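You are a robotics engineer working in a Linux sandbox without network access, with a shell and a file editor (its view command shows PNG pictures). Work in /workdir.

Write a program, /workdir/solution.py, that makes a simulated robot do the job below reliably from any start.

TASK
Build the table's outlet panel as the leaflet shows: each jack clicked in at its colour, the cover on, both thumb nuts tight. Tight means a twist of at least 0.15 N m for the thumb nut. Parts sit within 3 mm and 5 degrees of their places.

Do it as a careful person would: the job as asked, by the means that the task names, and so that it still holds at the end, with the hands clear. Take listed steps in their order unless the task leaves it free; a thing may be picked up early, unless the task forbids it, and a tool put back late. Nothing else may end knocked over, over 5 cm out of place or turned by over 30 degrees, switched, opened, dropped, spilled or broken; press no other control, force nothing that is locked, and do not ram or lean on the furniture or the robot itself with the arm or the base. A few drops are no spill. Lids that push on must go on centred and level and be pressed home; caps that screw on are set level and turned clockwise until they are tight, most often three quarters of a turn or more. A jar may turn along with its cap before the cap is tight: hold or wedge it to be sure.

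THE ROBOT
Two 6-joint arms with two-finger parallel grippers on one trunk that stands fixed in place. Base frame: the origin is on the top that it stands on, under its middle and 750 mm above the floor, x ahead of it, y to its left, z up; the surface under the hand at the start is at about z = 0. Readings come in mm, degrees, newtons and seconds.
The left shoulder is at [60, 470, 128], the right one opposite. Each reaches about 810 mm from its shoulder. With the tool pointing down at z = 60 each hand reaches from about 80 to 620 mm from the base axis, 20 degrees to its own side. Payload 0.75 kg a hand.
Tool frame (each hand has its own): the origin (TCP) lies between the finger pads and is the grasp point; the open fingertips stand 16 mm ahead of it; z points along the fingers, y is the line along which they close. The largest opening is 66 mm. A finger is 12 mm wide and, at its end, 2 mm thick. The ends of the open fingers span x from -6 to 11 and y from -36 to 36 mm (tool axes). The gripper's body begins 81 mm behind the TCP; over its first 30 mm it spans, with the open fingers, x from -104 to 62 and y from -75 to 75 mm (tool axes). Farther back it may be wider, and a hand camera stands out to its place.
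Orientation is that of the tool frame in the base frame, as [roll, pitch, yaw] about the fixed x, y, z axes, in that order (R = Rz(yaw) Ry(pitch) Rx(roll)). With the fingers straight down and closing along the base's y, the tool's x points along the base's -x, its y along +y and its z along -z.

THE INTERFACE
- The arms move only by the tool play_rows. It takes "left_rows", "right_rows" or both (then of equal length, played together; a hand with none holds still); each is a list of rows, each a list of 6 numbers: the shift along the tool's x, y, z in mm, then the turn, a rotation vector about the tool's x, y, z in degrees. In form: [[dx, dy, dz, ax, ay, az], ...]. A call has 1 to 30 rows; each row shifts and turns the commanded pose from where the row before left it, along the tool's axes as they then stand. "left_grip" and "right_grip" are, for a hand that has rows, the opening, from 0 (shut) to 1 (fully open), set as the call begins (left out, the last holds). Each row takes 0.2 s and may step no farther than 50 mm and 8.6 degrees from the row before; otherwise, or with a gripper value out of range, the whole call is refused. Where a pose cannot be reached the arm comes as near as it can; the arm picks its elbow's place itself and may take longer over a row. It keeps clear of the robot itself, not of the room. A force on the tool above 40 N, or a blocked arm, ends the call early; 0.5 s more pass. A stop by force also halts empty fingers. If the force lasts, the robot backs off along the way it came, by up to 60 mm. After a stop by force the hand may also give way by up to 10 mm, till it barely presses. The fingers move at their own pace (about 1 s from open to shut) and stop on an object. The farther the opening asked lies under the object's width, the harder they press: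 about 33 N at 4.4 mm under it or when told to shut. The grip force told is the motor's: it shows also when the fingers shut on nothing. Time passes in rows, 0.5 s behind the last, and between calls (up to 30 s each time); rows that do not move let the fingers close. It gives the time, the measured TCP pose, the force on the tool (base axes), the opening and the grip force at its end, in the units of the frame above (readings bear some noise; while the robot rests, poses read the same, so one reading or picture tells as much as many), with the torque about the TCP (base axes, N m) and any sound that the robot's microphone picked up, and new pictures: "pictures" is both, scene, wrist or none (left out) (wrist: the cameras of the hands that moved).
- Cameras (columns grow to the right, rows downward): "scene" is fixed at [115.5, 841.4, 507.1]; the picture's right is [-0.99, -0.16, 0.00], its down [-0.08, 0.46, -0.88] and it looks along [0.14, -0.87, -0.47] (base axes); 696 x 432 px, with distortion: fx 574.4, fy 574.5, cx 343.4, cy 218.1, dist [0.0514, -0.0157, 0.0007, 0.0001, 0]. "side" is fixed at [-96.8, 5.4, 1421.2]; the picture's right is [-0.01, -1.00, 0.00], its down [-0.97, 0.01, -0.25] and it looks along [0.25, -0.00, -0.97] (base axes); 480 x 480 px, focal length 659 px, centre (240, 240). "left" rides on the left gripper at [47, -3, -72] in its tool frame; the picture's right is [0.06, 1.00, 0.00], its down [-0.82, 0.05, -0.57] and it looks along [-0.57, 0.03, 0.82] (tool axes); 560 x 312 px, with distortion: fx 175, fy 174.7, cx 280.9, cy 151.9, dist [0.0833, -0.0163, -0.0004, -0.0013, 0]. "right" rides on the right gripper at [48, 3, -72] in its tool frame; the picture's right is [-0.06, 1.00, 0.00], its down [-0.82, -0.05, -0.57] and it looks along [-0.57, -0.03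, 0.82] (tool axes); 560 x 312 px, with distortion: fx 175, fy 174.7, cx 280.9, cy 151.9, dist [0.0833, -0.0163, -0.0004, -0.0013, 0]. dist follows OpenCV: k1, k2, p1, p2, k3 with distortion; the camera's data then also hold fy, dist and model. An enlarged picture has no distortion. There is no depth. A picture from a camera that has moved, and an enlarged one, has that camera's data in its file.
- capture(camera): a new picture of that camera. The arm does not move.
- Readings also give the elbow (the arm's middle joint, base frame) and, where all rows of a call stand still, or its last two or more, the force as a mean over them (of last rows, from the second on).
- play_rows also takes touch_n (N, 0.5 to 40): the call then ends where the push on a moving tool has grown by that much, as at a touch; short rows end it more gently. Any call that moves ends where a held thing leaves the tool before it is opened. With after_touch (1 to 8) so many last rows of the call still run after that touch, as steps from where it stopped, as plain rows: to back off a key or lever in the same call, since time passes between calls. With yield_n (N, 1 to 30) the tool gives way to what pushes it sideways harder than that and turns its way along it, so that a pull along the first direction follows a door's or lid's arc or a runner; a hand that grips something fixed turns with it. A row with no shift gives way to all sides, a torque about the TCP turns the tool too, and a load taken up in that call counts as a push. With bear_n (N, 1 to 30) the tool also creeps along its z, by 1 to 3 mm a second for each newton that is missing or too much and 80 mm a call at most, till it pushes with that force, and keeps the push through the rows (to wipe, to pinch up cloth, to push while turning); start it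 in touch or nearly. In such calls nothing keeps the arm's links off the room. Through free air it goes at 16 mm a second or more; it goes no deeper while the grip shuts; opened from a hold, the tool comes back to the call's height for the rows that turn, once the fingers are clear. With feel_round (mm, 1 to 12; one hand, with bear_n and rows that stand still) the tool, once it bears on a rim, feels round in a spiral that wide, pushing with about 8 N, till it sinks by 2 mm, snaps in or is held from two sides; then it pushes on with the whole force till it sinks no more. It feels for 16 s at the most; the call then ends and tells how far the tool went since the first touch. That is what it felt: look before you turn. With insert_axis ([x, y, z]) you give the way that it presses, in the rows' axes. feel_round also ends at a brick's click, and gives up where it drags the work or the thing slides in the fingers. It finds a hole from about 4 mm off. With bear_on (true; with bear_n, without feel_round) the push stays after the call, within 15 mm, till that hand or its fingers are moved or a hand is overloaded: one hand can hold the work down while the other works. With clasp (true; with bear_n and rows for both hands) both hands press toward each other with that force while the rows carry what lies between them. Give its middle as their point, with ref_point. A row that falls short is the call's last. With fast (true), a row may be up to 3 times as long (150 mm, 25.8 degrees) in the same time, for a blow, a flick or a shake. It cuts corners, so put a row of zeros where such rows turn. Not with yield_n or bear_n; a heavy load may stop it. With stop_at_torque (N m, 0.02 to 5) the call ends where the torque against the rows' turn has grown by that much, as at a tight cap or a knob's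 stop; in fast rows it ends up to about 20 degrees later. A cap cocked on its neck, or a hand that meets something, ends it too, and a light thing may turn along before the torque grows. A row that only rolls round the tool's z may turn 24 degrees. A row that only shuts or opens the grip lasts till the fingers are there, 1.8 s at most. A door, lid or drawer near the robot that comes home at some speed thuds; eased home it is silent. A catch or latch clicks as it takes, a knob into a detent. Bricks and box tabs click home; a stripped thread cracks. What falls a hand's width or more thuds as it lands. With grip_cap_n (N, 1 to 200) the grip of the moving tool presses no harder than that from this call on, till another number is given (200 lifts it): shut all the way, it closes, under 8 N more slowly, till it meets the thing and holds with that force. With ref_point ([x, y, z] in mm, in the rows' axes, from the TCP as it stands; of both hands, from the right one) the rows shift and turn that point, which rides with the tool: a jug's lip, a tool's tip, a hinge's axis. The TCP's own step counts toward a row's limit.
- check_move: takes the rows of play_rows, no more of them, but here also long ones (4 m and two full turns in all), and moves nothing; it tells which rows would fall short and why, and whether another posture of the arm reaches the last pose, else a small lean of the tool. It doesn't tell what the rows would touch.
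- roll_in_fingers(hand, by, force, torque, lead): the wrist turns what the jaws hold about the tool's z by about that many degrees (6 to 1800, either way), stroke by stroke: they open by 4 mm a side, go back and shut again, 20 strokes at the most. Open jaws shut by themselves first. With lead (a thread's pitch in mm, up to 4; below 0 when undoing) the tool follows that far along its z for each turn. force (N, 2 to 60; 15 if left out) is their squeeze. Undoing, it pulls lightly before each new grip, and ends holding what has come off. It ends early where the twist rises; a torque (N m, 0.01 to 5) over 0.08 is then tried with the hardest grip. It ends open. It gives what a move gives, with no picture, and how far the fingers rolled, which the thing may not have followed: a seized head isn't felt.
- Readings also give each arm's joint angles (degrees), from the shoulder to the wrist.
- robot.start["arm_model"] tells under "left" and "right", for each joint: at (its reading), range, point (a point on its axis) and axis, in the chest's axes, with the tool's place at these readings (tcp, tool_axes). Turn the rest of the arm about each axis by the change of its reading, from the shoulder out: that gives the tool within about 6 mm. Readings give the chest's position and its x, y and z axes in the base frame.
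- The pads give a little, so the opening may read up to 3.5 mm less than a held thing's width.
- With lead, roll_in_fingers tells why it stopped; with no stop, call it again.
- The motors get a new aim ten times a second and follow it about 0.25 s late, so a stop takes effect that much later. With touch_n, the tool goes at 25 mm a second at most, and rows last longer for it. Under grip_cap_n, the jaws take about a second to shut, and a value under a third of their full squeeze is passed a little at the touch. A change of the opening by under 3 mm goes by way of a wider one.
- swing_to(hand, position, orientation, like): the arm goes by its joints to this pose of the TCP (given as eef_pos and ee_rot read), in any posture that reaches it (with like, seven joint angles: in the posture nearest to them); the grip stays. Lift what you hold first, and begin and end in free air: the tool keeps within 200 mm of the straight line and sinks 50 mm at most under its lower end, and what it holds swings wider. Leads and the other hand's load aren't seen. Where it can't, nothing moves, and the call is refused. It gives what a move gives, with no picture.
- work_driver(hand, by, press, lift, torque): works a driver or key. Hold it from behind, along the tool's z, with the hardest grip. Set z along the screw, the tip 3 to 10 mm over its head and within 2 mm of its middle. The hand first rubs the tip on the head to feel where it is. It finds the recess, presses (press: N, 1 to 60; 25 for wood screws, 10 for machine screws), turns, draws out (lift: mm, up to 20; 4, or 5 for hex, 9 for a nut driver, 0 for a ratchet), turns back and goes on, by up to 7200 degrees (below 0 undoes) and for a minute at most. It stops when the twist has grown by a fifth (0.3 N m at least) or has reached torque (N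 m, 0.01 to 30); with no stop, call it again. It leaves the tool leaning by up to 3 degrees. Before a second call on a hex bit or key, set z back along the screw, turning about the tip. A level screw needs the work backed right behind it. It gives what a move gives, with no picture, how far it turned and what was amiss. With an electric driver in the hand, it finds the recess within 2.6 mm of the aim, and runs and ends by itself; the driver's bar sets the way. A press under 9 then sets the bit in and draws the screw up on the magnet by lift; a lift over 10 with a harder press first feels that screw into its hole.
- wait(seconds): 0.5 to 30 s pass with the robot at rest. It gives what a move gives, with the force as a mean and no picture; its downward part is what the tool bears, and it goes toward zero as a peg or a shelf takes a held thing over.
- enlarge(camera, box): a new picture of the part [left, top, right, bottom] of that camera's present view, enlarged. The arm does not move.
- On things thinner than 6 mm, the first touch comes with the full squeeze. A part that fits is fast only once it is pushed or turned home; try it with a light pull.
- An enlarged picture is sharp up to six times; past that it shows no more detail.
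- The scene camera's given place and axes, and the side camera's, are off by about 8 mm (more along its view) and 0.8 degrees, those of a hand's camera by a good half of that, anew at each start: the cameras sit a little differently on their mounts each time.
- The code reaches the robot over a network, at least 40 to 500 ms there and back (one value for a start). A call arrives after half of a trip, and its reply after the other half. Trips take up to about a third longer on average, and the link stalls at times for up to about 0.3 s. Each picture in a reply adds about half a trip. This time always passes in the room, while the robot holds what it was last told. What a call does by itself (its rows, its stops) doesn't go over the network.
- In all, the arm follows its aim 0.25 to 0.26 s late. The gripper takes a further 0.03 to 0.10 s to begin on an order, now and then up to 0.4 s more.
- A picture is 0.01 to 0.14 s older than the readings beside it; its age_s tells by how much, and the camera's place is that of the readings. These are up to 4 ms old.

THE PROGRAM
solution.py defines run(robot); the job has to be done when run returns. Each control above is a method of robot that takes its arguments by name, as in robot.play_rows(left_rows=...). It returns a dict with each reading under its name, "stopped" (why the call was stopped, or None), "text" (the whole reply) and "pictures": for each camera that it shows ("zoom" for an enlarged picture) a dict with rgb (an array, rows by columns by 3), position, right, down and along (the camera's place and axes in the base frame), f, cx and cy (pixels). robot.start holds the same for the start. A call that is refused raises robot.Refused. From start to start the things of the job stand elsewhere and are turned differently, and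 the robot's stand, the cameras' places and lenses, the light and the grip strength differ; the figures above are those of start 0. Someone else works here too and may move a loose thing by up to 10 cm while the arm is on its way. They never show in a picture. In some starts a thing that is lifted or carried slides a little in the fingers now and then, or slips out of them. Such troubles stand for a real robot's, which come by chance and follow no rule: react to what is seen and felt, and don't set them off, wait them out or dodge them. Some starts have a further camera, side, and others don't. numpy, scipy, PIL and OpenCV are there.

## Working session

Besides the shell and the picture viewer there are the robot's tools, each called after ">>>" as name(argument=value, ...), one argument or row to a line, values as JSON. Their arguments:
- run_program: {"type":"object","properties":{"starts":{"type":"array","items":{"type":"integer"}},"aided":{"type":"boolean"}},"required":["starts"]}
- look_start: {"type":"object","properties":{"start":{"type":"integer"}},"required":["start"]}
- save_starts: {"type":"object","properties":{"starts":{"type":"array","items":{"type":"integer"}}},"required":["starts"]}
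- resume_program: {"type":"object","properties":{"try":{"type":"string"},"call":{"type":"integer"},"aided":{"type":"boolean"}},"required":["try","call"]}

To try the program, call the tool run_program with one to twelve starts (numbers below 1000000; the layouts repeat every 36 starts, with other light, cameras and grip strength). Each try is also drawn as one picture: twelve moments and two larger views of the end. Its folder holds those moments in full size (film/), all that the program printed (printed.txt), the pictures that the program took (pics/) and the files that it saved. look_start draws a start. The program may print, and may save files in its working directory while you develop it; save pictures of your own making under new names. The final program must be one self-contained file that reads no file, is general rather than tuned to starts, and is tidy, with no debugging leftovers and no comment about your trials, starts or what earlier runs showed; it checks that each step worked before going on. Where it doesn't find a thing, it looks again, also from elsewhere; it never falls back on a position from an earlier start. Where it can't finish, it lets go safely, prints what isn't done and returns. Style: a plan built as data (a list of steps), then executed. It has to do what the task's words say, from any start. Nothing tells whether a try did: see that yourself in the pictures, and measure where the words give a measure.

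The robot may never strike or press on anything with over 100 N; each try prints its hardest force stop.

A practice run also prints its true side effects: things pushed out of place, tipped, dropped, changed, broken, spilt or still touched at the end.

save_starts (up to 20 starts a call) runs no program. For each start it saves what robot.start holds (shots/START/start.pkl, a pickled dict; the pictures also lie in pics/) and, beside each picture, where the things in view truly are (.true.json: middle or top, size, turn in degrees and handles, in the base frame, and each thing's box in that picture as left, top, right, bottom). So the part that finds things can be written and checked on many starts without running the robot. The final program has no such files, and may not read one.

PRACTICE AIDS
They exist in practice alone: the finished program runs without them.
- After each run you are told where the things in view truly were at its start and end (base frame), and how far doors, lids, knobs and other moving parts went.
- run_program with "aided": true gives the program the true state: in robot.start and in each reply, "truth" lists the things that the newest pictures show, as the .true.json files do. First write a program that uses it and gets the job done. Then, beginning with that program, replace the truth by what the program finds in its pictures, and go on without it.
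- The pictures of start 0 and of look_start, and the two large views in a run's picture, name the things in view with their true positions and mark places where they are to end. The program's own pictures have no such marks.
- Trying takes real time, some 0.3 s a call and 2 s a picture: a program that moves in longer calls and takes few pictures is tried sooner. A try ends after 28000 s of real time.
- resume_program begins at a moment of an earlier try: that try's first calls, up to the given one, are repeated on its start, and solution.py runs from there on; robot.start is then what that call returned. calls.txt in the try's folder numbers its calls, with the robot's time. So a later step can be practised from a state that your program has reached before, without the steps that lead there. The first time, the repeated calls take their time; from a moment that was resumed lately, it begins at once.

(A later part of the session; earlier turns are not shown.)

```bash
cd /workdir; cat src/a_geom.py src/b_models.py
```

```text
from collections import namedtuple
from functools import cached_property
from itertools import product

import cv2
import numpy as np
from scipy.ndimage import gaussian_filter1d
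from scipy.optimize import least_squares
from scipy.spatial.transform import Rotation


# ---------------------------------------------------------------- poses (mm, degrees)

def pose(position=(0, 0, 0), rotation=None):
    T = np.eye(4)
    T[:3, 3] = position
    if rotation is not None:
        T[:3, :3] = rotation
    return T


def turn(vector):
    return cv2.Rodrigues(np.radians(np.asarray(vector, float)))[0]


def turn_of(R):
    return Rotation.from_matrix(R).as_rotvec(degrees=True)


def step(six):
    return pose(six[:3], turn(six[3:]))


def step_of(T):
    return np.r_[T[:3, 3], turn_of(T[:3, :3])]


def inv(T):
    return pose(-T[:3, :3].T @ T[:3, 3], T[:3, :3].T)


def apply(T, points):
    return np.asarray(points, float) @ T[:3, :3].T + T[:3, 3]


def flat(x, y, z, yaw=0.0):
    return pose((x, y, z), turn((0, 0, yaw)))


def yaw_of(T):
    return np.degrees(np.arctan2(T[1, 0], T[0, 0]))


def lean_of(T):
    return np.degrees(np.arccos(np.clip(T[2, 2], -1, 1)))


def wrap(angle, period=360.0):
    return (angle + period / 2) % period - period / 2


def raised(T, height):
    return pose((0, 0, height)) @ T


def levelled(T):
    return flat(*T[:2, 3], 0, yaw_of(T))


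def norm(v, axis=-1):
    return np.linalg.norm(v, axis=axis)


# ---------------------------------------------------------------- shapes of the parts
# A part's origin is the middle of its foot; x runs along the panel, y across it, z up.

WHITE, GREY, BLACK, DARK = (200, 200, 195), (150, 153, 155), (42, 44, 48), (10, 10, 10)
RED, YELLOW, BLUE, GREEN = (165, 48, 44), (185, 158, 42), (48, 85, 150), (42, 120, 58)
PURPLE, ORANGE, BRASS = (105, 60, 140), (170, 90, 35), (185, 150, 55)
STEEL, ALUMINIUM, SLATE, TABLE = (150, 152, 155), (185, 192, 200), (85, 90, 95), (125, 122, 115)


def shade(colour, factor):
    return tuple(factor * c for c in colour)


def box(size_x, size_y, z0, z1, colour, x=0.0, y=0.0, disc=False, top=None):
    """A box, an upright cylinder, or a taper whose top is given as (size_x, size_y, x, y)."""
    def ring(sx, sy, mx, my, z):
        return [(mx + i * sx / 2, my + j * sy / 2, z) for i, j in ((-1, -1), (1, -1), (1, 1), (-1, 1))]
    return ring(size_x, size_y, x, y, z0) + ring(*(top or (size_x, size_y, x, y)), z1), colour, disc


def patch(size_x, size_y, z, colour, x=0.0, y=0.0, disc=False):
    return box(size_x, size_y, z, z + 0.02, colour, x, y, disc)


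class Shape:
    """Convex solids, with points along their edges."""

    def __init__(self, solids, spacing=1.0):
        self.corners, self.colour, self.disc = (np.array([s[i] for s in solids]) for i in range(3))
        self.lo, self.hi = self.corners.min(1), self.corners.max(1)
        self.size = self.hi.max(0) - self.lo.min(0)
        self.main_colour = self.colour[(self.hi - self.lo).prod(1).argmax()]
        faces = self.corners[:, [(0, 1, 4), (1, 2, 5), (2, 3, 6), (3, 0, 7), (0, 2, 1), (4, 5, 6)]]
        self.normals = np.cross(faces[:, :, 1] - faces[:, :, 0], faces[:, :, 2] - faces[:, :, 0])
        self.normals /= norm(self.normals)[..., None]
        self.levels = (self.normals * faces[:, :, 0]).sum(-1)
        self.spacing = spacing
        runs = [run for k in range(len(solids)) for run in self._runs(k)]
        self.points, self.tangents = (np.concatenate([r[i] for r in runs]) for i in (0, 1))
        self.run = np.concatenate([np.full(len(r[0]), i) for i, r in enumerate(runs)])

    def _line(self, a, b):
        n = max(1, int(norm(b - a) / self.spacing + 0.37))
        return a + np.outer((np.arange(n) + 0.5) / n, b - a), np.tile((b - a) / norm(b - a), (n, 1))

    def _runs(self, k):
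        corners, lo, hi = self.corners[k], self.lo[k], self.hi[k]
        solid = hi[2] - lo[2] > 0.1
        for first in (4, 0) if solid else (4,):
            if self.disc[k]:
                for a in np.linspace(0, 2 * np.pi, 48, endpoint=False).reshape(16, 3):
                    c, s = np.cos(a), np.sin(a)
                    yield (corners[first:first + 4].mean(0) + np.c_[c, s, 0 * a] * (hi[0] - lo[0]) / 2,
                           np.c_[-s, c, 0 * a])
                continue
            for i in range(4):
                yield self._line(corners[first + i], corners[first + (i + 1) % 4])
                if first == 0:
                    yield self._line(corners[i], corners[i + 4])

    def edges(self, eye):
        """Edge points, their tangents and run numbers, with the cylinders' outlines seen from eye."""
        parts = [(self.points, self.tangents, self.run)]
        for k in np.flatnonzero(self.disc & (self.hi[:, 2] - self.lo[:, 2] > 3)):
            mid, r = (self.lo[k] + self.hi[k])[:2] / 2, (self.hi[k, 0] - self.lo[k, 0]) / 2
            away = eye[:2] - mid
            if norm(away) > 1.5 * r:
                for sign in (-1, 1):
                    a = np.arctan2(away[1], away[0]) + sign * np.arccos(r / norm(away))
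                    foot = mid + r * np.array([np.cos(a), np.sin(a)])
                    p, t = self._line(np.r_[foot, self.lo[k, 2]], np.r_[foot, self.hi[k, 2]])
                    parts.append((p, t, np.full(len(p), self.run[-1] + len(parts))))
        return (np.concatenate([p[i] for p in parts]) for i in range(3))

    def cast(self, eye, rays, up):
        """For each ray: how far it is to the first surface, and the colour expected there under light from above."""
        slope = (self.normals.transpose(1, 0, 2) @ rays.T).astype(np.float32) + 1e-9
        t = (self.levels - self.normals @ eye).T[..., None].astype(np.float32) / slope
        near, far = np.where(slope < 0, t, -np.inf), np.where(slope > 0, t, np.inf)
        for k in np.flatnonzero(self.disc):
            off = eye[:2] - (self.lo[k] + self.hi[k])[:2] / 2
            a, b = (rays[:, :2] ** 2).sum(1), rays[:, :2] @ off
            root = b ** 2 - a * (off @ off - ((self.hi[k, 0] - self.lo[k, 0]) / 2) ** 2)
            half = np.sqrt(np.maximum(root, 0))
            near[:4, k], far[:4, k] = np.where(root > 0, (-b - half) / a, np.inf), (half - b) / a
        enter = near.max(0)
        enter[(enter > far.min(0)) | (enter < 0)] = np.inf
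        first, each = enter.argmin(0), np.arange(len(rays))
        lit = self.normals[first, near[:, first, each].argmax(0)] @ up > 0.8
        return enter[first, each], self.colour[first] * np.where(lit, 1.0, 0.55)[:, None]


MODULE_TOP, SHOULDER, BAY_FLOOR, BAY_TOP, STUD_TOP = 36.5, 32.0, 8.0, 19.7, 54.0
FINGER_TIP, FINGER_X = 16.0, 3.5
STUD_X, PORT_X, PORT_Y, PORT_FLOOR, COVER_FOOT, COVER_TOP = 168.45, 11.0, 2.95, 19.0, 19.5, 42.8


def block(size_x, size_y, height, colour):
    """A box with a chamfered foot."""
    return [box(size_x - 2, size_y - 2, 0, 1, shade(colour, 0.6), top=(size_x, size_y, 0, 0)),
            box(size_x, size_y, 1, height, colour)]


def module(width, colour, *marks):
    return Shape(block(width, 42, SHOULDER, colour) + [box(width, 37.2, SHOULDER, MODULE_TOP, colour)]
                 + [patch(sx, sy, MODULE_TOP + 0.01 * k, *rest) for k, (sx, sy, *rest) in enumerate(marks)])


def carrier(colour, left, right):
    ports = [(16.2, 18.3, shade(colour, 0.45), x, PORT_Y) for x in (-PORT_X, PORT_X)]
    return module(45, colour, *ports, (16, 7, left, -PORT_X, -12.9), (16, 7, right, PORT_X, -12.9))


def jack(colour):
    return Shape(block(15, 17, 26, colour) + [patch(11.9, 8.3, 26, tuple(0.25 * np.array(colour) + (25, 22, 8)))], 0.7)


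def chassis():
    ribs = [box(1.4, 43.3, BAY_FLOOR, BAY_TOP, SLATE, x)
            for x in (-100.7, -53.15, -28.15, -3.18, 3.18, 28.15, 75.65, 123.15)]
    solids = [box(374.5, 91.6, 0, BAY_FLOOR + 0.4, shade(SLATE, 0.85))] + ribs
    for s, colour in ((-1, (190, 75, 70)), (1, (60, 120, 185))):
        solids += [box(374.6, 3.85, BAY_FLOOR, BAY_TOP, SLATE, 0, s * 23.575),
                   box(5.4, 43.3, BAY_FLOOR, BAY_TOP, SLATE, s * 150.1),
                   box(3.3, 43.3, BAY_FLOOR, BAY_TOP, SLATE, s * 185.65),
                   box(6, 6, BAY_FLOOR, STUD_TOP - 0.8, STEEL, s * STUD_X, disc=True),
                   patch(4.2, 4.2, STUD_TOP + 0.2, ALUMINIUM, s * STUD_X, disc=True),
                   patch(146.1, 12, BAY_FLOOR + 0.45, colour, s * 77.15, -35.93)]
    return Shape(solids, 2.0)


def cover():
    solids, top = [], COVER_TOP - COVER_FOOT
    for s in (-1, 1):
        solids += [box(374.4, 5.85, top - 3, top, ALUMINIUM, 0, s * 22.575),
                   box(374.4, 3.85, 0, top - 3, ALUMINIUM, 0, s * 23.575),
                   box(38.8, 39.3, top - 3, top, ALUMINIUM, s * 167.8),
                   box(3.3, 43.3, 0, top - 3, ALUMINIUM, s * 185.55),
                   patch(8.1, 8.1, top, shade(ALUMINIUM, 0.3), s * STUD_X, disc=True)]
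    return Shape(solids, 2.0)


def fingers(opening, whole=True):
    """The two fingers in the tool's frame: their tapered ends, and if whole their knuckles too."""
    solids = []
    for s in (-1, 1):
        solids.append(box(28.9, 13.3, -24, FINGER_TIP, DARK, FINGER_X, s * (opening / 2 + 8.85),
                          top=(10.2, 1.2, FINGER_X, s * (opening / 2 + 0.6))))
        if whole:
            solids.append(box(46, 20, -55, -24, DARK, FINGER_X, s * (opening / 2 + 13),
                              top=(32, 18, FINGER_X, s * (opening / 2 + 11))))
    shape = Shape(solids)
    ends = shape.points[:, 2] > -19.5
    shape.points, shape.tangents, shape.run = shape.points[ends], shape.tangents[ends], shape.run[ends]
    return shape


HOLDER = Shape([box(30, 54, 0, 9.45, TABLE)])
SHAPES = {
    "chassis": chassis(),
    "cover": cover(),
    "mains": module(45, WHITE, (33.5, 33.5, shade(WHITE, 0.75), 0, 0, True)),
    "white carrier": carrier(WHITE, RED, YELLOW),
    "black carrier": carrier(BLACK, BLUE, GREEN),
    "fuse": module(22.4, RED, (15, 15, shade(SLATE, 0.7), 0, 0, True)),
    "video": module(22.4, PURPLE, (6.3, 15.4, DARK)),
    "end block": Shape(block(29.8, 41.8, 32, BLACK) + [patch(9.2, 9.2, 32, DARK, disc=True)]),
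    "charger": module(22.4, BLACK, *[(13.5, 6.1, DARK, 0, y) for y in (-8.1, 8.1)],
                      *[(10.5, 2.2, GREY, 0, y) for y in (-8.1, 8.1)]),
    "barrier": Shape([box(4, 41.8, 0.4, 9.5, ORANGE), box(4, 41.8, 9.5, 31.2, ORANGE),
                      box(4, 41.8, 31.2, 32, ORANGE, top=(2.4, 40.2, 0, 0))]),
    "nut": Shape([box(14, 14, 0, 3.5, shade(BRASS, 0.8), disc=True), box(24.1, 24.1, 3.5, 14.5, BRASS, disc=True),
                  patch(7.4, 7.4, 14.5, (30, 25, 15), disc=True)]),
    "red jack": jack(RED),
    "yellow jack": jack(YELLOW),
    "blue jack": jack(BLUE),
    "green jack": jack(GREEN),
    "blank": module(22.4, GREY),
}
```

```bash
cd /workdir; cat src/c_fit.py src/d_kin.py src/e_arm.py
```

```text
# ---------------------------------------------------------------- fitting shapes to a picture

def log_colour(rgb):
    return np.log(np.asarray(rgb, np.float32) + 12)


def white_balance(rgb):
    """The gains that give the picture's plain parts the table's tint."""
    some = np.float32(rgb[::6, ::6].reshape(-1, 3))
    plain = some[(np.ptp(log_colour(some), axis=1) < 0.5) & (some.mean(1) > 45)]
    gains = np.median(np.log(TABLE) - np.log(plain), 0) if len(plain) > 100 else np.zeros(3)
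    return np.exp(gains - gains.mean())


def sample(image, pixels, how=cv2.INTER_LINEAR, border=cv2.BORDER_REPLICATE):
    grid = np.clip(pixels, -1e4, 1e4).astype(np.float32).reshape(len(pixels), -1, 2)
    return cv2.remap(image, grid, None, how, borderMode=border).reshape(pixels.shape[:-1] + image.shape[2:])


class Pinhole:
    """A camera's pose, focal length and centre."""

    def __init__(self, camera, f, centre):
        self.camera, self.f, self.centre = camera, f, centre

    def pixels(self, points):
        p = apply(inv(self.camera), points)
        return self.centre + self.f * p[..., :2] / np.maximum(p[..., 2:], 1.0)

    def rays(self, pixels):
        d = np.concatenate([(pixels - self.centre) / self.f, np.ones(pixels.shape[:-1] + (1,))], -1)
        return d @ self.camera[:3, :3].T

    def on_plane(self, pixels, z):
        rays, eye = self.rays(np.asarray(pixels, float)), self.camera[:3, 3]
        return eye + rays * (z - eye[2]) / np.minimum(rays[..., 2:], -1e-3)

    def cast(self, bodies, pixels):
        """The depth and the colour that these bodies would show at these pixels."""
        rays = self.rays(pixels)
        depth, colour = np.full(len(rays), np.inf), np.tile(np.array(TABLE, float), (len(rays), 1))
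        for shape, T in bodies:
            d, c = shape.cast(apply(inv(T), self.camera[:3, 3]), rays @ T[:3, :3], T[2, :3])
            colour[d < depth], depth = c[d < depth], np.minimum(d, depth)
        return depth, colour


class View(Pinhole):
    """An undistorted picture, and the fingers that stand in it."""

    def __init__(self, picture, camera, fingers=()):
        super().__init__(camera, picture["f"], np.array([picture["cx"], picture["cy"]]) - 0.5)
        self.picture, self.rgb = picture, picture["rgb"]
        self.smooth = cv2.GaussianBlur(self.rgb * np.float32(picture["balance"]), (0, 0), 0.5)
        self.layers = [self.smooth]
        self.free = np.zeros(self.rgb.shape[:2], np.uint8)
        self.free[2:-2, 2:-2] = 1
        self.fingers, self.clear = list(fingers), self.free.copy()
        for shape, T in self.fingers:
            for corners in apply(T, shape.corners):
                cv2.fillConvexPoly(self.clear, cv2.convexHull(self.pixels(corners).astype(np.int32)), 0)
        self.clear = cv2.erode(self.clear, np.ones((5, 5), np.uint8))

    @cached_property
    def gain(self):
        """The factor that makes the picture's light like that of the table's colour."""
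        some = self.smooth[self.clear > 0][::37]
        plain = some[np.ptp(log_colour(some), axis=1) < 0.35].mean(1)
        return float(np.mean(TABLE) / (np.percentile(plain, 65) if len(plain) > 100 else 100))

    def colours(self, pixels):
        return sample(self.smooth, pixels) * self.gain

    def shows(self, pixels, held=False):
        return sample(self.free if held else self.clear, pixels, cv2.INTER_NEAREST, cv2.BORDER_CONSTANT) > 0

    def together_with(self, other):
        """A view with only the edges that both show at the same place: those of a thing in the fingers."""
        both = View(self.picture, self.camera, self.fingers)
        both.layers.append(other.smooth)
        return both


class Roughness(Pinhole):
    """How strong a view's edges are; NaN where it shows nothing."""

    def __init__(self, view):
        super().__init__(view.camera, view.f, view.centre)
        grey = cv2.GaussianBlur(log_colour(view.smooth).mean(2), (0, 0), 0.8)
        self.image = np.where(view.clear > 0, np.hypot(*np.gradient(grey)), np.float32(np.nan))

    def at(self, points):
        return sample(self.image, self.pixels(points))


class Edges:
    """Short stretches of a shape's visible edges, and how edge-like the picture is across each."""
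    GRID = 0.5

    def __init__(self, view, shape, T, others, reach):
        points, tangents, run = shape.edges(apply(inv(T), view.camera[:3, 3]))
        world = apply(T, points)
        uv = view.pixels(world)
        depth = (world - view.camera[:3, 3]) @ view.camera[:3, 2]
        held = len(view.layers) > 1
        keep = np.flatnonzero(view.shows(uv, held) & (depth > 20))
        self.count = 0
        if len(keep) < 8:
            return
        bodies = [(shape, T)] + list(others) + (view.fingers if held else [])
        keep = keep[view.cast(bodies, uv[keep])[0] > depth[keep] - 0.4]
        along = view.pixels(world[keep] + 0.1 * tangents[keep] @ T[:3, :3].T) - uv[keep]
        length = norm(along) * 10 * shape.spacing
        normal = along[:, ::-1] * (1, -1) / (norm(along)[:, None] + 1e-9)
        sides = [view.cast(bodies, uv[keep] + s * normal) for s in (-0.6, 0.6)]
        contrast = log_colour(sides[1][1]) - log_colour(sides[0][1])
        backdrop = np.isinf(sides[0][0]) | np.isinf(sides[1][0])
        real = ((norm(contrast) > 0.05) | backdrop) & (length > 0.3 * shape.spacing * view.f / depth[keep])
        if real.sum() < 8:
            return
        keep, length, normal, contrast, backdrop = (a[real] for a in (keep, length, normal, contrast, backdrop))
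        key = run[keep] * 10000 + (np.cumsum(length) / 14).astype(int)
        firsts = np.flatnonzero(np.diff(key, prepend=-1))
        members = np.diff(firsts, append=len(key))

        def mean(values):
            return np.add.reduceat(values, firsts) / members.reshape((-1,) + (1,) * (values.ndim - 1))

        self.offsets = np.arange(-np.ceil(reach) - 2, np.ceil(reach) + 2.01, self.GRID)
        across = uv[keep, None] + self.offsets[None, :, None] * normal[:, None]
        contrast, backdrop = mean(contrast), mean(backdrop * 1.0) > 0
        sure = norm(contrast) > np.where(backdrop, np.inf if held else 0.9, 0.5)
        self.strength = np.inf
        for layer in view.layers:
            profile = mean(sample(layer, across, cv2.INTER_CUBIC))
            level = gaussian_filter1d(profile, 8 / self.GRID, axis=1, mode="nearest") if reach > 2 else profile.mean(1)[:, None]
            slope = np.gradient(profile, self.GRID, axis=1) / (level + 12)
            signed = np.einsum("gkc,gc->gk", slope, contrast / (norm(contrast)[:, None] + 1e-9))
            strength = np.where(sure[:, None], np.maximum(signed, -0.15 * signed), 0.7 * norm(slope))
            self.strength = np.minimum(self.strength, strength)
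        self.strength *= mean(view.shows(across, held) * 1.0) > 0.7
        self.weight = np.minimum(mean(length) * members / 14, 1.0) * np.where(sure | (backdrop & held), 1.0, 0.5)
        self.pixels_per_mm = view.f / np.median(depth[keep])
        moves = [(view.pixels(apply(T @ step(0.01 * e), points[keep])) - uv[keep]) * 100 for e in np.eye(6)]
        self.jacobian = mean(np.stack([(m * normal).sum(1) for m in moves], 1))
        self.uv, self.normal, self.points = mean(uv[keep]), mean(normal), mean(points[keep])
        self.count = len(members)

    def search(self, mean, spread, rng):
        """The move of the shape, drawn from a prior, under which its edges lie best on the picture's."""
        good = self.strength / (self.strength + 0.06)
        good = np.maximum(good - 0.7 * gaussian_filter1d(good, 6 / self.GRID, axis=1), 0)
        rows, whiten = np.arange(self.count, dtype=np.float32), np.linalg.inv(spread)
        best, cloud = mean[None], mean + rng.standard_normal((1500, 6)) @ spread.T
        for blur in self.offsets[-1] * np.array([0.12, 0.08, 0.05, 0.03, 0.02, 0.01]):
            blur = max(blur, 0.4)
            smooth = gaussian_filter1d(good, blur / self.GRID, axis=1, output=np.float32)
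            cloud = np.vstack([best, cloud])
            at = np.float32(cloud / self.GRID) @ np.float32(self.jacobian.T) - np.float32(self.offsets[0] / self.GRID)
            value = cv2.remap(smooth, at, np.tile(rows, (len(at), 1)), cv2.INTER_NEAREST) @ self.weight / self.weight.sum()
            value -= 0.002 * (((cloud - mean) @ whiten.T) ** 2).sum(1)
            best = cloud[np.argsort(-value)[:25]]
            info = self.jacobian.T @ self.jacobian / self.count / (1.2 * blur) ** 2 * 6 + 2 * whiten.T @ whiten
            cloud = np.repeat(best, 40, 0) + rng.standard_normal((1000, 6)) @ np.linalg.inv(np.linalg.cholesky(info))
        return best[0]

    def peaks(self):
        """Where the nearest clear edge lies across each stretch, and how far it is to be trusted."""
        at = (self.strength * np.exp(-0.5 * (self.offsets / (0.5 * self.offsets[-1])) ** 2))[:, 2:-2].argmax(1) + 2
        rows = np.arange(self.count)
        at += np.argmax([self.strength[rows, at + k] for k in (-1, 0, 1)], 0) - 1
        a, b, c = (self.strength[rows, at + k] for k in (-1, 0, 1))
        shift = self.offsets[at] + self.GRID * np.clip(0.5 * (a - c) / np.minimum(a - 2 * b + c, -1e-9), -1, 1)
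        return shift, (b >= a) * (b >= c) * b ** 2 / (b ** 2 + 0.035 ** 2)


def spread_of(shift, angle, pivot=(0, 0, 0)):
    """The square root of a prior's covariance, for turns about a pivot in the part's own axes."""
    spread = np.diag(np.r_[np.broadcast_to(shift, 3), np.broadcast_to(angle, 3)].astype(float))
    spread[:3, 3:] = np.cross(pivot, np.radians(spread[3:, 3:])).T
    return spread


def fit(view, shape, prior, spread, others=(), searches=2):
    """Returns the shape's pose in the view, the share of its edges that were found, and the pose's information."""
    T, rng, whiten = prior, np.random.default_rng(0), np.linalg.inv(spread)
    for k in range(searches):
        probe = Edges(view, shape, T, others, 1)
        if probe.count < 4:
            return prior, 0.0, np.zeros((6, 6))
        narrow = spread * 0.4 ** k
        reach = np.clip(2.5 * np.percentile(norm(probe.jacobian @ narrow), 80), 4, 60)
        T = T @ step(Edges(view, shape, T, others, reach).search(np.zeros(6), narrow, rng))
    for reach in (2, 1, 1):
        edges = Edges(view, shape, T, others, reach)
        if edges.count < 4:
            return prior, 0.0, np.zeros((6, 6))
        shift, trust = edges.peaks()
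        J, move, drift = edges.jacobian, np.zeros(6), step_of(inv(prior) @ T)
        for scale in (1.5, 1.0, 0.7, 0.7):
            w = edges.weight * trust / (1 + ((shift - J @ move) / scale) ** 2) ** 2 / 0.7 ** 2
            info = J.T @ (J * w[:, None])
            move = np.linalg.solve(info + whiten.T @ whiten, J.T @ (w * shift) - whiten.T @ whiten @ drift)
        T = T @ step(move)
    found = (edges.weight * trust * (abs(shift - J @ move) < max(1.1, 0.45 * edges.pixels_per_mm))).sum() / edges.weight.sum()
    return T, found, info


# ---------------------------------------------------------------- an arm's kinematics

def about_z(angle):
    c, s = np.cos(np.radians(angle)), np.sin(np.radians(angle))
    return np.array([[c, -s, 0], [s, c, 0], [0, 0, 1]])


def about_y(angle):
    c, s = np.cos(np.radians(angle)), np.sin(np.radians(angle))
    return np.array([[c, 0, s], [0, 1, 0], [-s, 0, c]])


def down(heading, tilt=0.0):
    """The tool pointing down, turned by heading about the vertical and leaning about its closing line."""
    return about_z(heading) @ about_y(180 + tilt)


class Kinematics:
    """Joint angles are counted about the base's z and y axes, with the arm upright at zero."""

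    def __init__(self, start, hand):
        model, used = start["arm_model"][hand], [0, 1, 3, 4, 5, 6]
        at, points, axes, ranges = (np.array(model[k], float)[used] for k in ("at", "point", "axis", "range"))
        T, upright = np.eye(4), []
        for angle, point, axis in zip(at, points, axes):
            upright.append(apply(T, point))
            R = turn(-angle * axis / norm(axis))
            T = T @ pose(point - R @ point, R)
        self.shoulder = np.round(upright[1] + start["chest position"])
        self.upper = (upright[2] - upright[1])[[0, 2]]
        self.fore = upright[4][2] - upright[2][2]
        self.hand = apply(T, model["tcp"])[2] - upright[4][2]
        self.low, self.high = ranges.T

    def tool(self, q):
        swing = about_z(q[0])
        upper, fore = swing @ about_y(q[1]), swing @ about_y(q[1] + q[2])
        R = fore @ about_z(q[3]) @ about_y(q[4]) @ about_z(q[5])
        return pose(self.shoulder + upper[:, [0, 2]] @ self.upper + self.fore * fore[:, 2] + self.hand * R[:, 2], R)

    def joints(self, T, roll=0.0):
        """The elbow-up joint angles of a tool pose, with the last one nearest to roll; NaN beyond reach."""
        wrist = T[:3, 3] - self.hand * T[:3, 2] - self.shoulder
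        out, a, b, c = np.hypot(*wrist[:2]), norm(self.upper), self.fore, norm(wrist)
        if not abs(a - b) < c < a + b:
            return np.full(6, np.nan)
        crook = np.arctan2(*self.upper)
        swing, lift, bend = np.degrees([
            np.arctan2(wrist[1], wrist[0]),
            np.arctan2(out, wrist[2]) - np.arccos((a * a + c * c - b * b) / (2 * a * c)) - crook,
            np.arccos((c * c - a * a - b * b) / (2 * a * b)) + crook])
        R = (about_z(swing) @ about_y(lift + bend)).T @ T[:3, :3]
        twist, nod, last = np.degrees([np.arctan2(R[1, 2], R[0, 2]), np.arccos(np.clip(R[2, 2], -1, 1)),
                                       np.arctan2(R[2, 1], -R[2, 0])])
        return np.array([swing, lift, bend, twist, nod, roll + wrap(last - roll)])
# ---------------------------------------------------------------- moving an arm

FULL_OPENING = 66.0
NEAR_BOX = (130, 25, 430, 192)
WIDE_BOX = (130, 0, 430, 167)
FAR_BOX = (80, 0, 480, 223)
SIGHT_LINE = 12.0
STRAIGHTEST = 34.0
TRAVEL_HEIGHT = 75.0
RUN_UP = np.array([0.5, 0, 0, 0.9, 0, 0.9])


class Trouble(Exception):
    """A step did not work out."""


class Arm:
    """One arm with its camera. Poses are those of the real fingers; q holds the angles that are read."""

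    def __init__(self, robot, hand):
        self.robot, self.hand, self.kin = robot, hand, Kinematics(robot.start, hand)
        self.heard, self.balances = "", []
        self.read(robot.start)
        picture = robot.start["pictures"][hand]
        axes = Rotation.from_matrix(np.c_[picture["right"], picture["down"], picture["along"]])
        self.mount = inv(self.kin.tool(self.q)) @ pose(picture["position"], axes.as_matrix())
        self.errors = np.zeros(17)
        self.aim, self.wish, self.way, self.trim = self.q.copy(), self.q.copy(), np.ones(6), np.zeros(6)
        self.synced, self.fresh, self.rows_played = False, True, 0

    def read(self, reply):
        self.reply = reply
        R = Rotation.from_euler("xyz", reply[self.hand + "_ee_rot"], degrees=True).as_matrix()
        self.q = self.kin.joints(pose(reply[self.hand + "_eef_pos"], R))
        self.opening = reply[self.hand + "_opening"]
        self.heard += str(reply.get("heard") or "")
        return reply

    def footing(self, errors):
        return pose(self.kin.shoulder) @ step(np.r_[errors[12:], 0]) @ pose(-self.kin.shoulder)

    def tool_at(self, q, errors=None):
        """The errors are six joint offsets, a small move of the tool, and one of the arm's foot."""
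        errors = self.errors if errors is None else errors
        return self.footing(errors) @ self.kin.tool(q + errors[:6]) @ step(errors[6:12])

    @property
    def tool(self):
        return self.tool_at(self.q)

    def joints_for(self, T, roll=0.0):
        links = inv(self.footing(self.errors)) @ T @ inv(step(self.errors[6:12]))
        return self.kin.joints(links, roll + self.errors[5]) - self.errors[:6]

    def reaches(self, q):
        return bool(q[2] > STRAIGHTEST and np.all(q > self.kin.low + 5) and np.all(q < self.kin.high - 5))

    def bearing(self, point):
        x, y = np.asarray(point[:2]) - self.kin.shoulder[:2]
        return np.degrees(np.arctan2(y, x)), np.hypot(x, y)

    def facing(self, point, distance, heading=None, slant=0):
        """Joint angles from which the camera sees the point above the fingers, as steeply as it can."""
        sight, outward = about_y(-SIGHT_LINE)[:, 2], self.bearing(point)[0]
        for lean in range(slant, 60, 5):
            R = turn(-lean * about_z(outward)[:, 1]) @ down(outward if heading is None else heading, SIGHT_LINE)
            q = self.joints_for(pose(point - R @ (self.mount[:3, 3] + distance * sight), R))
            if self.reaches(q):
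                return q
        return None

    def lag(self, q, way):
        """How far the aim must lead each joint, against friction and weight, when it goes this way."""
        out = norm((self.kin.tool(q) @ [0, 0, -self.kin.hand, 1])[:2] - self.kin.shoulder[:2])
        weight = np.array([0, 0.15 - 0.0025 * out, -0.46, 0, -0.035, 0])
        friction = np.array([0.12, 0.0015 * out - 0.05, 0.34, 0.18, 0.185, 0.15])
        return self.trim + weight + way * friction

    def between(self, a, b, pace):
        """Joint angles on the way from a to b, round the shoulder, pace millimetres apart."""
        A, B = self.kin.tool(a), self.kin.tool(b)
        rounds = [(T[0, 3] - self.kin.shoulder[0]) + 1j * (T[1, 3] - self.kin.shoulder[1]) for T in (A, B)]
        swing = np.angle(rounds[1] / rounds[0])
        length = max(norm(B[:3, 3] - A[:3, 3]), abs(swing) * np.abs(rounds).max(),
                     5.5 * abs(b[5] - a[5] - (b[0] - a[0])), 5.5 * norm(turn_of(A[:3, :3].T @ B[:3, :3])))
        path = []
        for s in np.linspace(0, 1, int(length / pace) + 2)[1:-1]:
            at = (abs(rounds[0]) + s * (abs(rounds[1]) - abs(rounds[0]))) * np.exp(1j * (np.angle(rounds[0]) + s * swing))
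            z = (1 - s) * about_z(np.degrees(s * swing)) @ A[:3, 2] + s * about_z(np.degrees((s - 1) * swing)) @ B[:3, 2]
            x = np.cross([0, 1, 0], z)
            R = np.c_[x / norm(x), np.cross(z, x) / norm(x) / norm(z), z / norm(z)]
            q = self.kin.joints(pose((*(self.kin.shoulder[:2] + (at.real, at.imag)), A[2, 3] + s * (B[2, 3] - A[2, 3])), R))
            plain = a + s * (b - a)
            path.append(plain if np.isnan(q).any() else np.r_[q[:5], plain[5]])
        return path + [b]

    def follow(self, *legs, opening=None, **options):
        """Plays legs of (joint angles, pace), with the aim led ahead of the joints' friction."""
        rows = []
        for goal, pace in legs:
            if np.isnan(goal).any():
                raise Trouble("a pose is out of reach")
        for goal, pace in legs:
            for q in self.between(self.wish, goal, pace):
                self.way = np.where(abs(q - self.wish) > 1e-3, np.sign(q - self.wish), self.way)
                aim = np.clip(q + self.lag(q, self.way), self.kin.low + 0.3, self.kin.high - 0.3)
                whole = step_of(inv(self.kin.tool(self.aim)) @ self.kin.tool(aim))
                parts = int(max(norm(whole[:3]) / 48, norm(whole[3:]) / 8.3)) + 1
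                stops = [self.kin.tool(s) for s in np.linspace(self.aim, aim, parts + 1)]
                rows += [step_of(inv(A) @ B).tolist() for A, B in zip(stops, stops[1:])]
                self.aim, self.wish = aim, q
        if opening is not None:
            options[self.hand + "_grip"] = float(np.clip(opening / FULL_OPENING, 0, 1))
        self.rows_played += len(rows)
        for first in range(0, len(rows), 30):
            reply = self.read(self.robot.play_rows(**{self.hand + "_rows": rows[first:first + 30]}, **options))
            if reply["stopped"] or "out of reach" in reply["text"]:
                self.lose_aim()
                return reply["stopped"] or "out of reach"
        return None

    def hold_still(self, rows=1, opening=None, **options):
        if opening is not None:
            options[self.hand + "_grip"] = float(np.clip(opening / FULL_OPENING, 0, 1))
        return self.read(self.robot.play_rows(**{self.hand + "_rows": [[0.0] * 6] * rows}, **options))

    def above(self, q, level):
        """Joint angles with the tool at least this high, drawn in toward the shoulder where it must be."""
        T = self.tool_at(q)
        if T[2, 3] >= level:
            return q
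        inward = -about_z(self.bearing(T[:3, 3])[0])[:, 0]
        for pull in range(0, 100, 10):
            high = self.joints_for(pose((0, 0, level - T[2, 3]) + pull * inward) @ T, q[5])
            if high[2] > STRAIGHTEST - 6:
                break
        return high

    def travel(self, q, level=TRAVEL_HEIGHT + FINGER_TIP + 10, opening=None):
        """Up, across and down."""
        legs = [(self.above(self.wish, level), 30), (self.above(q, level), 45), (q, 30)]
        if not self.synced or self.rows_played > 60:
            self.must(self.follow(legs.pop(0)))
            self.sync()
        self.must(self.follow(*legs, opening=opening))

    def settle_on(self, T, run=28, opening=None, run_up=RUN_UP):
        """Comes straight down on T with every joint arriving as it did the time before, and learns from the miss."""
        goal, top, start = (self.joints_for(raised(T, rise), self.wish[5]) for rise in (0, run, run + 12))
        now = self.tool_at(self.wish)
        rise = self.joints_for(raised(now, max(0, T[2, 3] + run - now[2, 3])), self.wish[5])
        self.must(self.follow((rise, 15), (start - run_up, 20), (top, 5), (goal, 8), opening=opening))
        if self.tool[2, 3] - T[2, 3] < 7:
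            self.trim += (1.0 if self.fresh else 0.6) * np.clip(goal - self.q, -1.5, 1.5)
            self.fresh = False

    def move(self, T, pace=8, **options):
        return self.follow((self.joints_for(T, self.wish[5]), pace), **options)

    def ease(self):
        """Aims at where the tool is, so that it neither pushes nor pulls."""
        self.wish, self.way = self.q.copy(), np.zeros(6)
        self.follow((self.q, 5))

    def lift(self):
        """Straight up from where the tool is, slowly at first."""
        slow = self.above(self.q, self.tool[2, 3] + 20)
        return self.follow((slow, 5), (self.above(self.q, self.tool[2, 3] + 50), 15))

    def must(self, stopped):
        if stopped:
            raise Trouble(f"the {self.hand} arm was stopped: {stopped}")

    def park(self):
        self.travel(self.joints_for(pose(self.kin.shoulder + (280, 0, 60), down(0))), opening=FULL_OPENING)

    def lose_aim(self):
        self.aim, self.wish, self.synced = self.q.copy(), self.q.copy(), False

    def sync(self):
        """Tells the robot the aim outright, after calls that moved it by themselves."""
        T = self.kin.tool(self.aim)
        self.read(self.robot.swing_to(hand=self.hand, position=T[:3, 3].tolist(), like=self.reply[self.hand + "_joint angles"],
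                                      orientation=Rotation.from_matrix(T[:3, :3]).as_euler("xyz", degrees=True).tolist()))
        self.synced, self.fresh, self.rows_played, self.trim = True, True, 0, np.zeros(6)

    def picture(self, box=NEAR_BOX):
        reply = self.robot.enlarge(camera=self.hand, box=[float(b) for b in box])
        self.heard += str(reply.get("heard") or "")
        self.balances.append(white_balance(reply["pictures"]["zoom"]["rgb"]))
        picture = dict(reply["pictures"]["zoom"], balance=np.median(self.balances[:40], 0))
        return View(picture, self.tool @ self.mount, [(fingers(self.opening), self.tool)])
```

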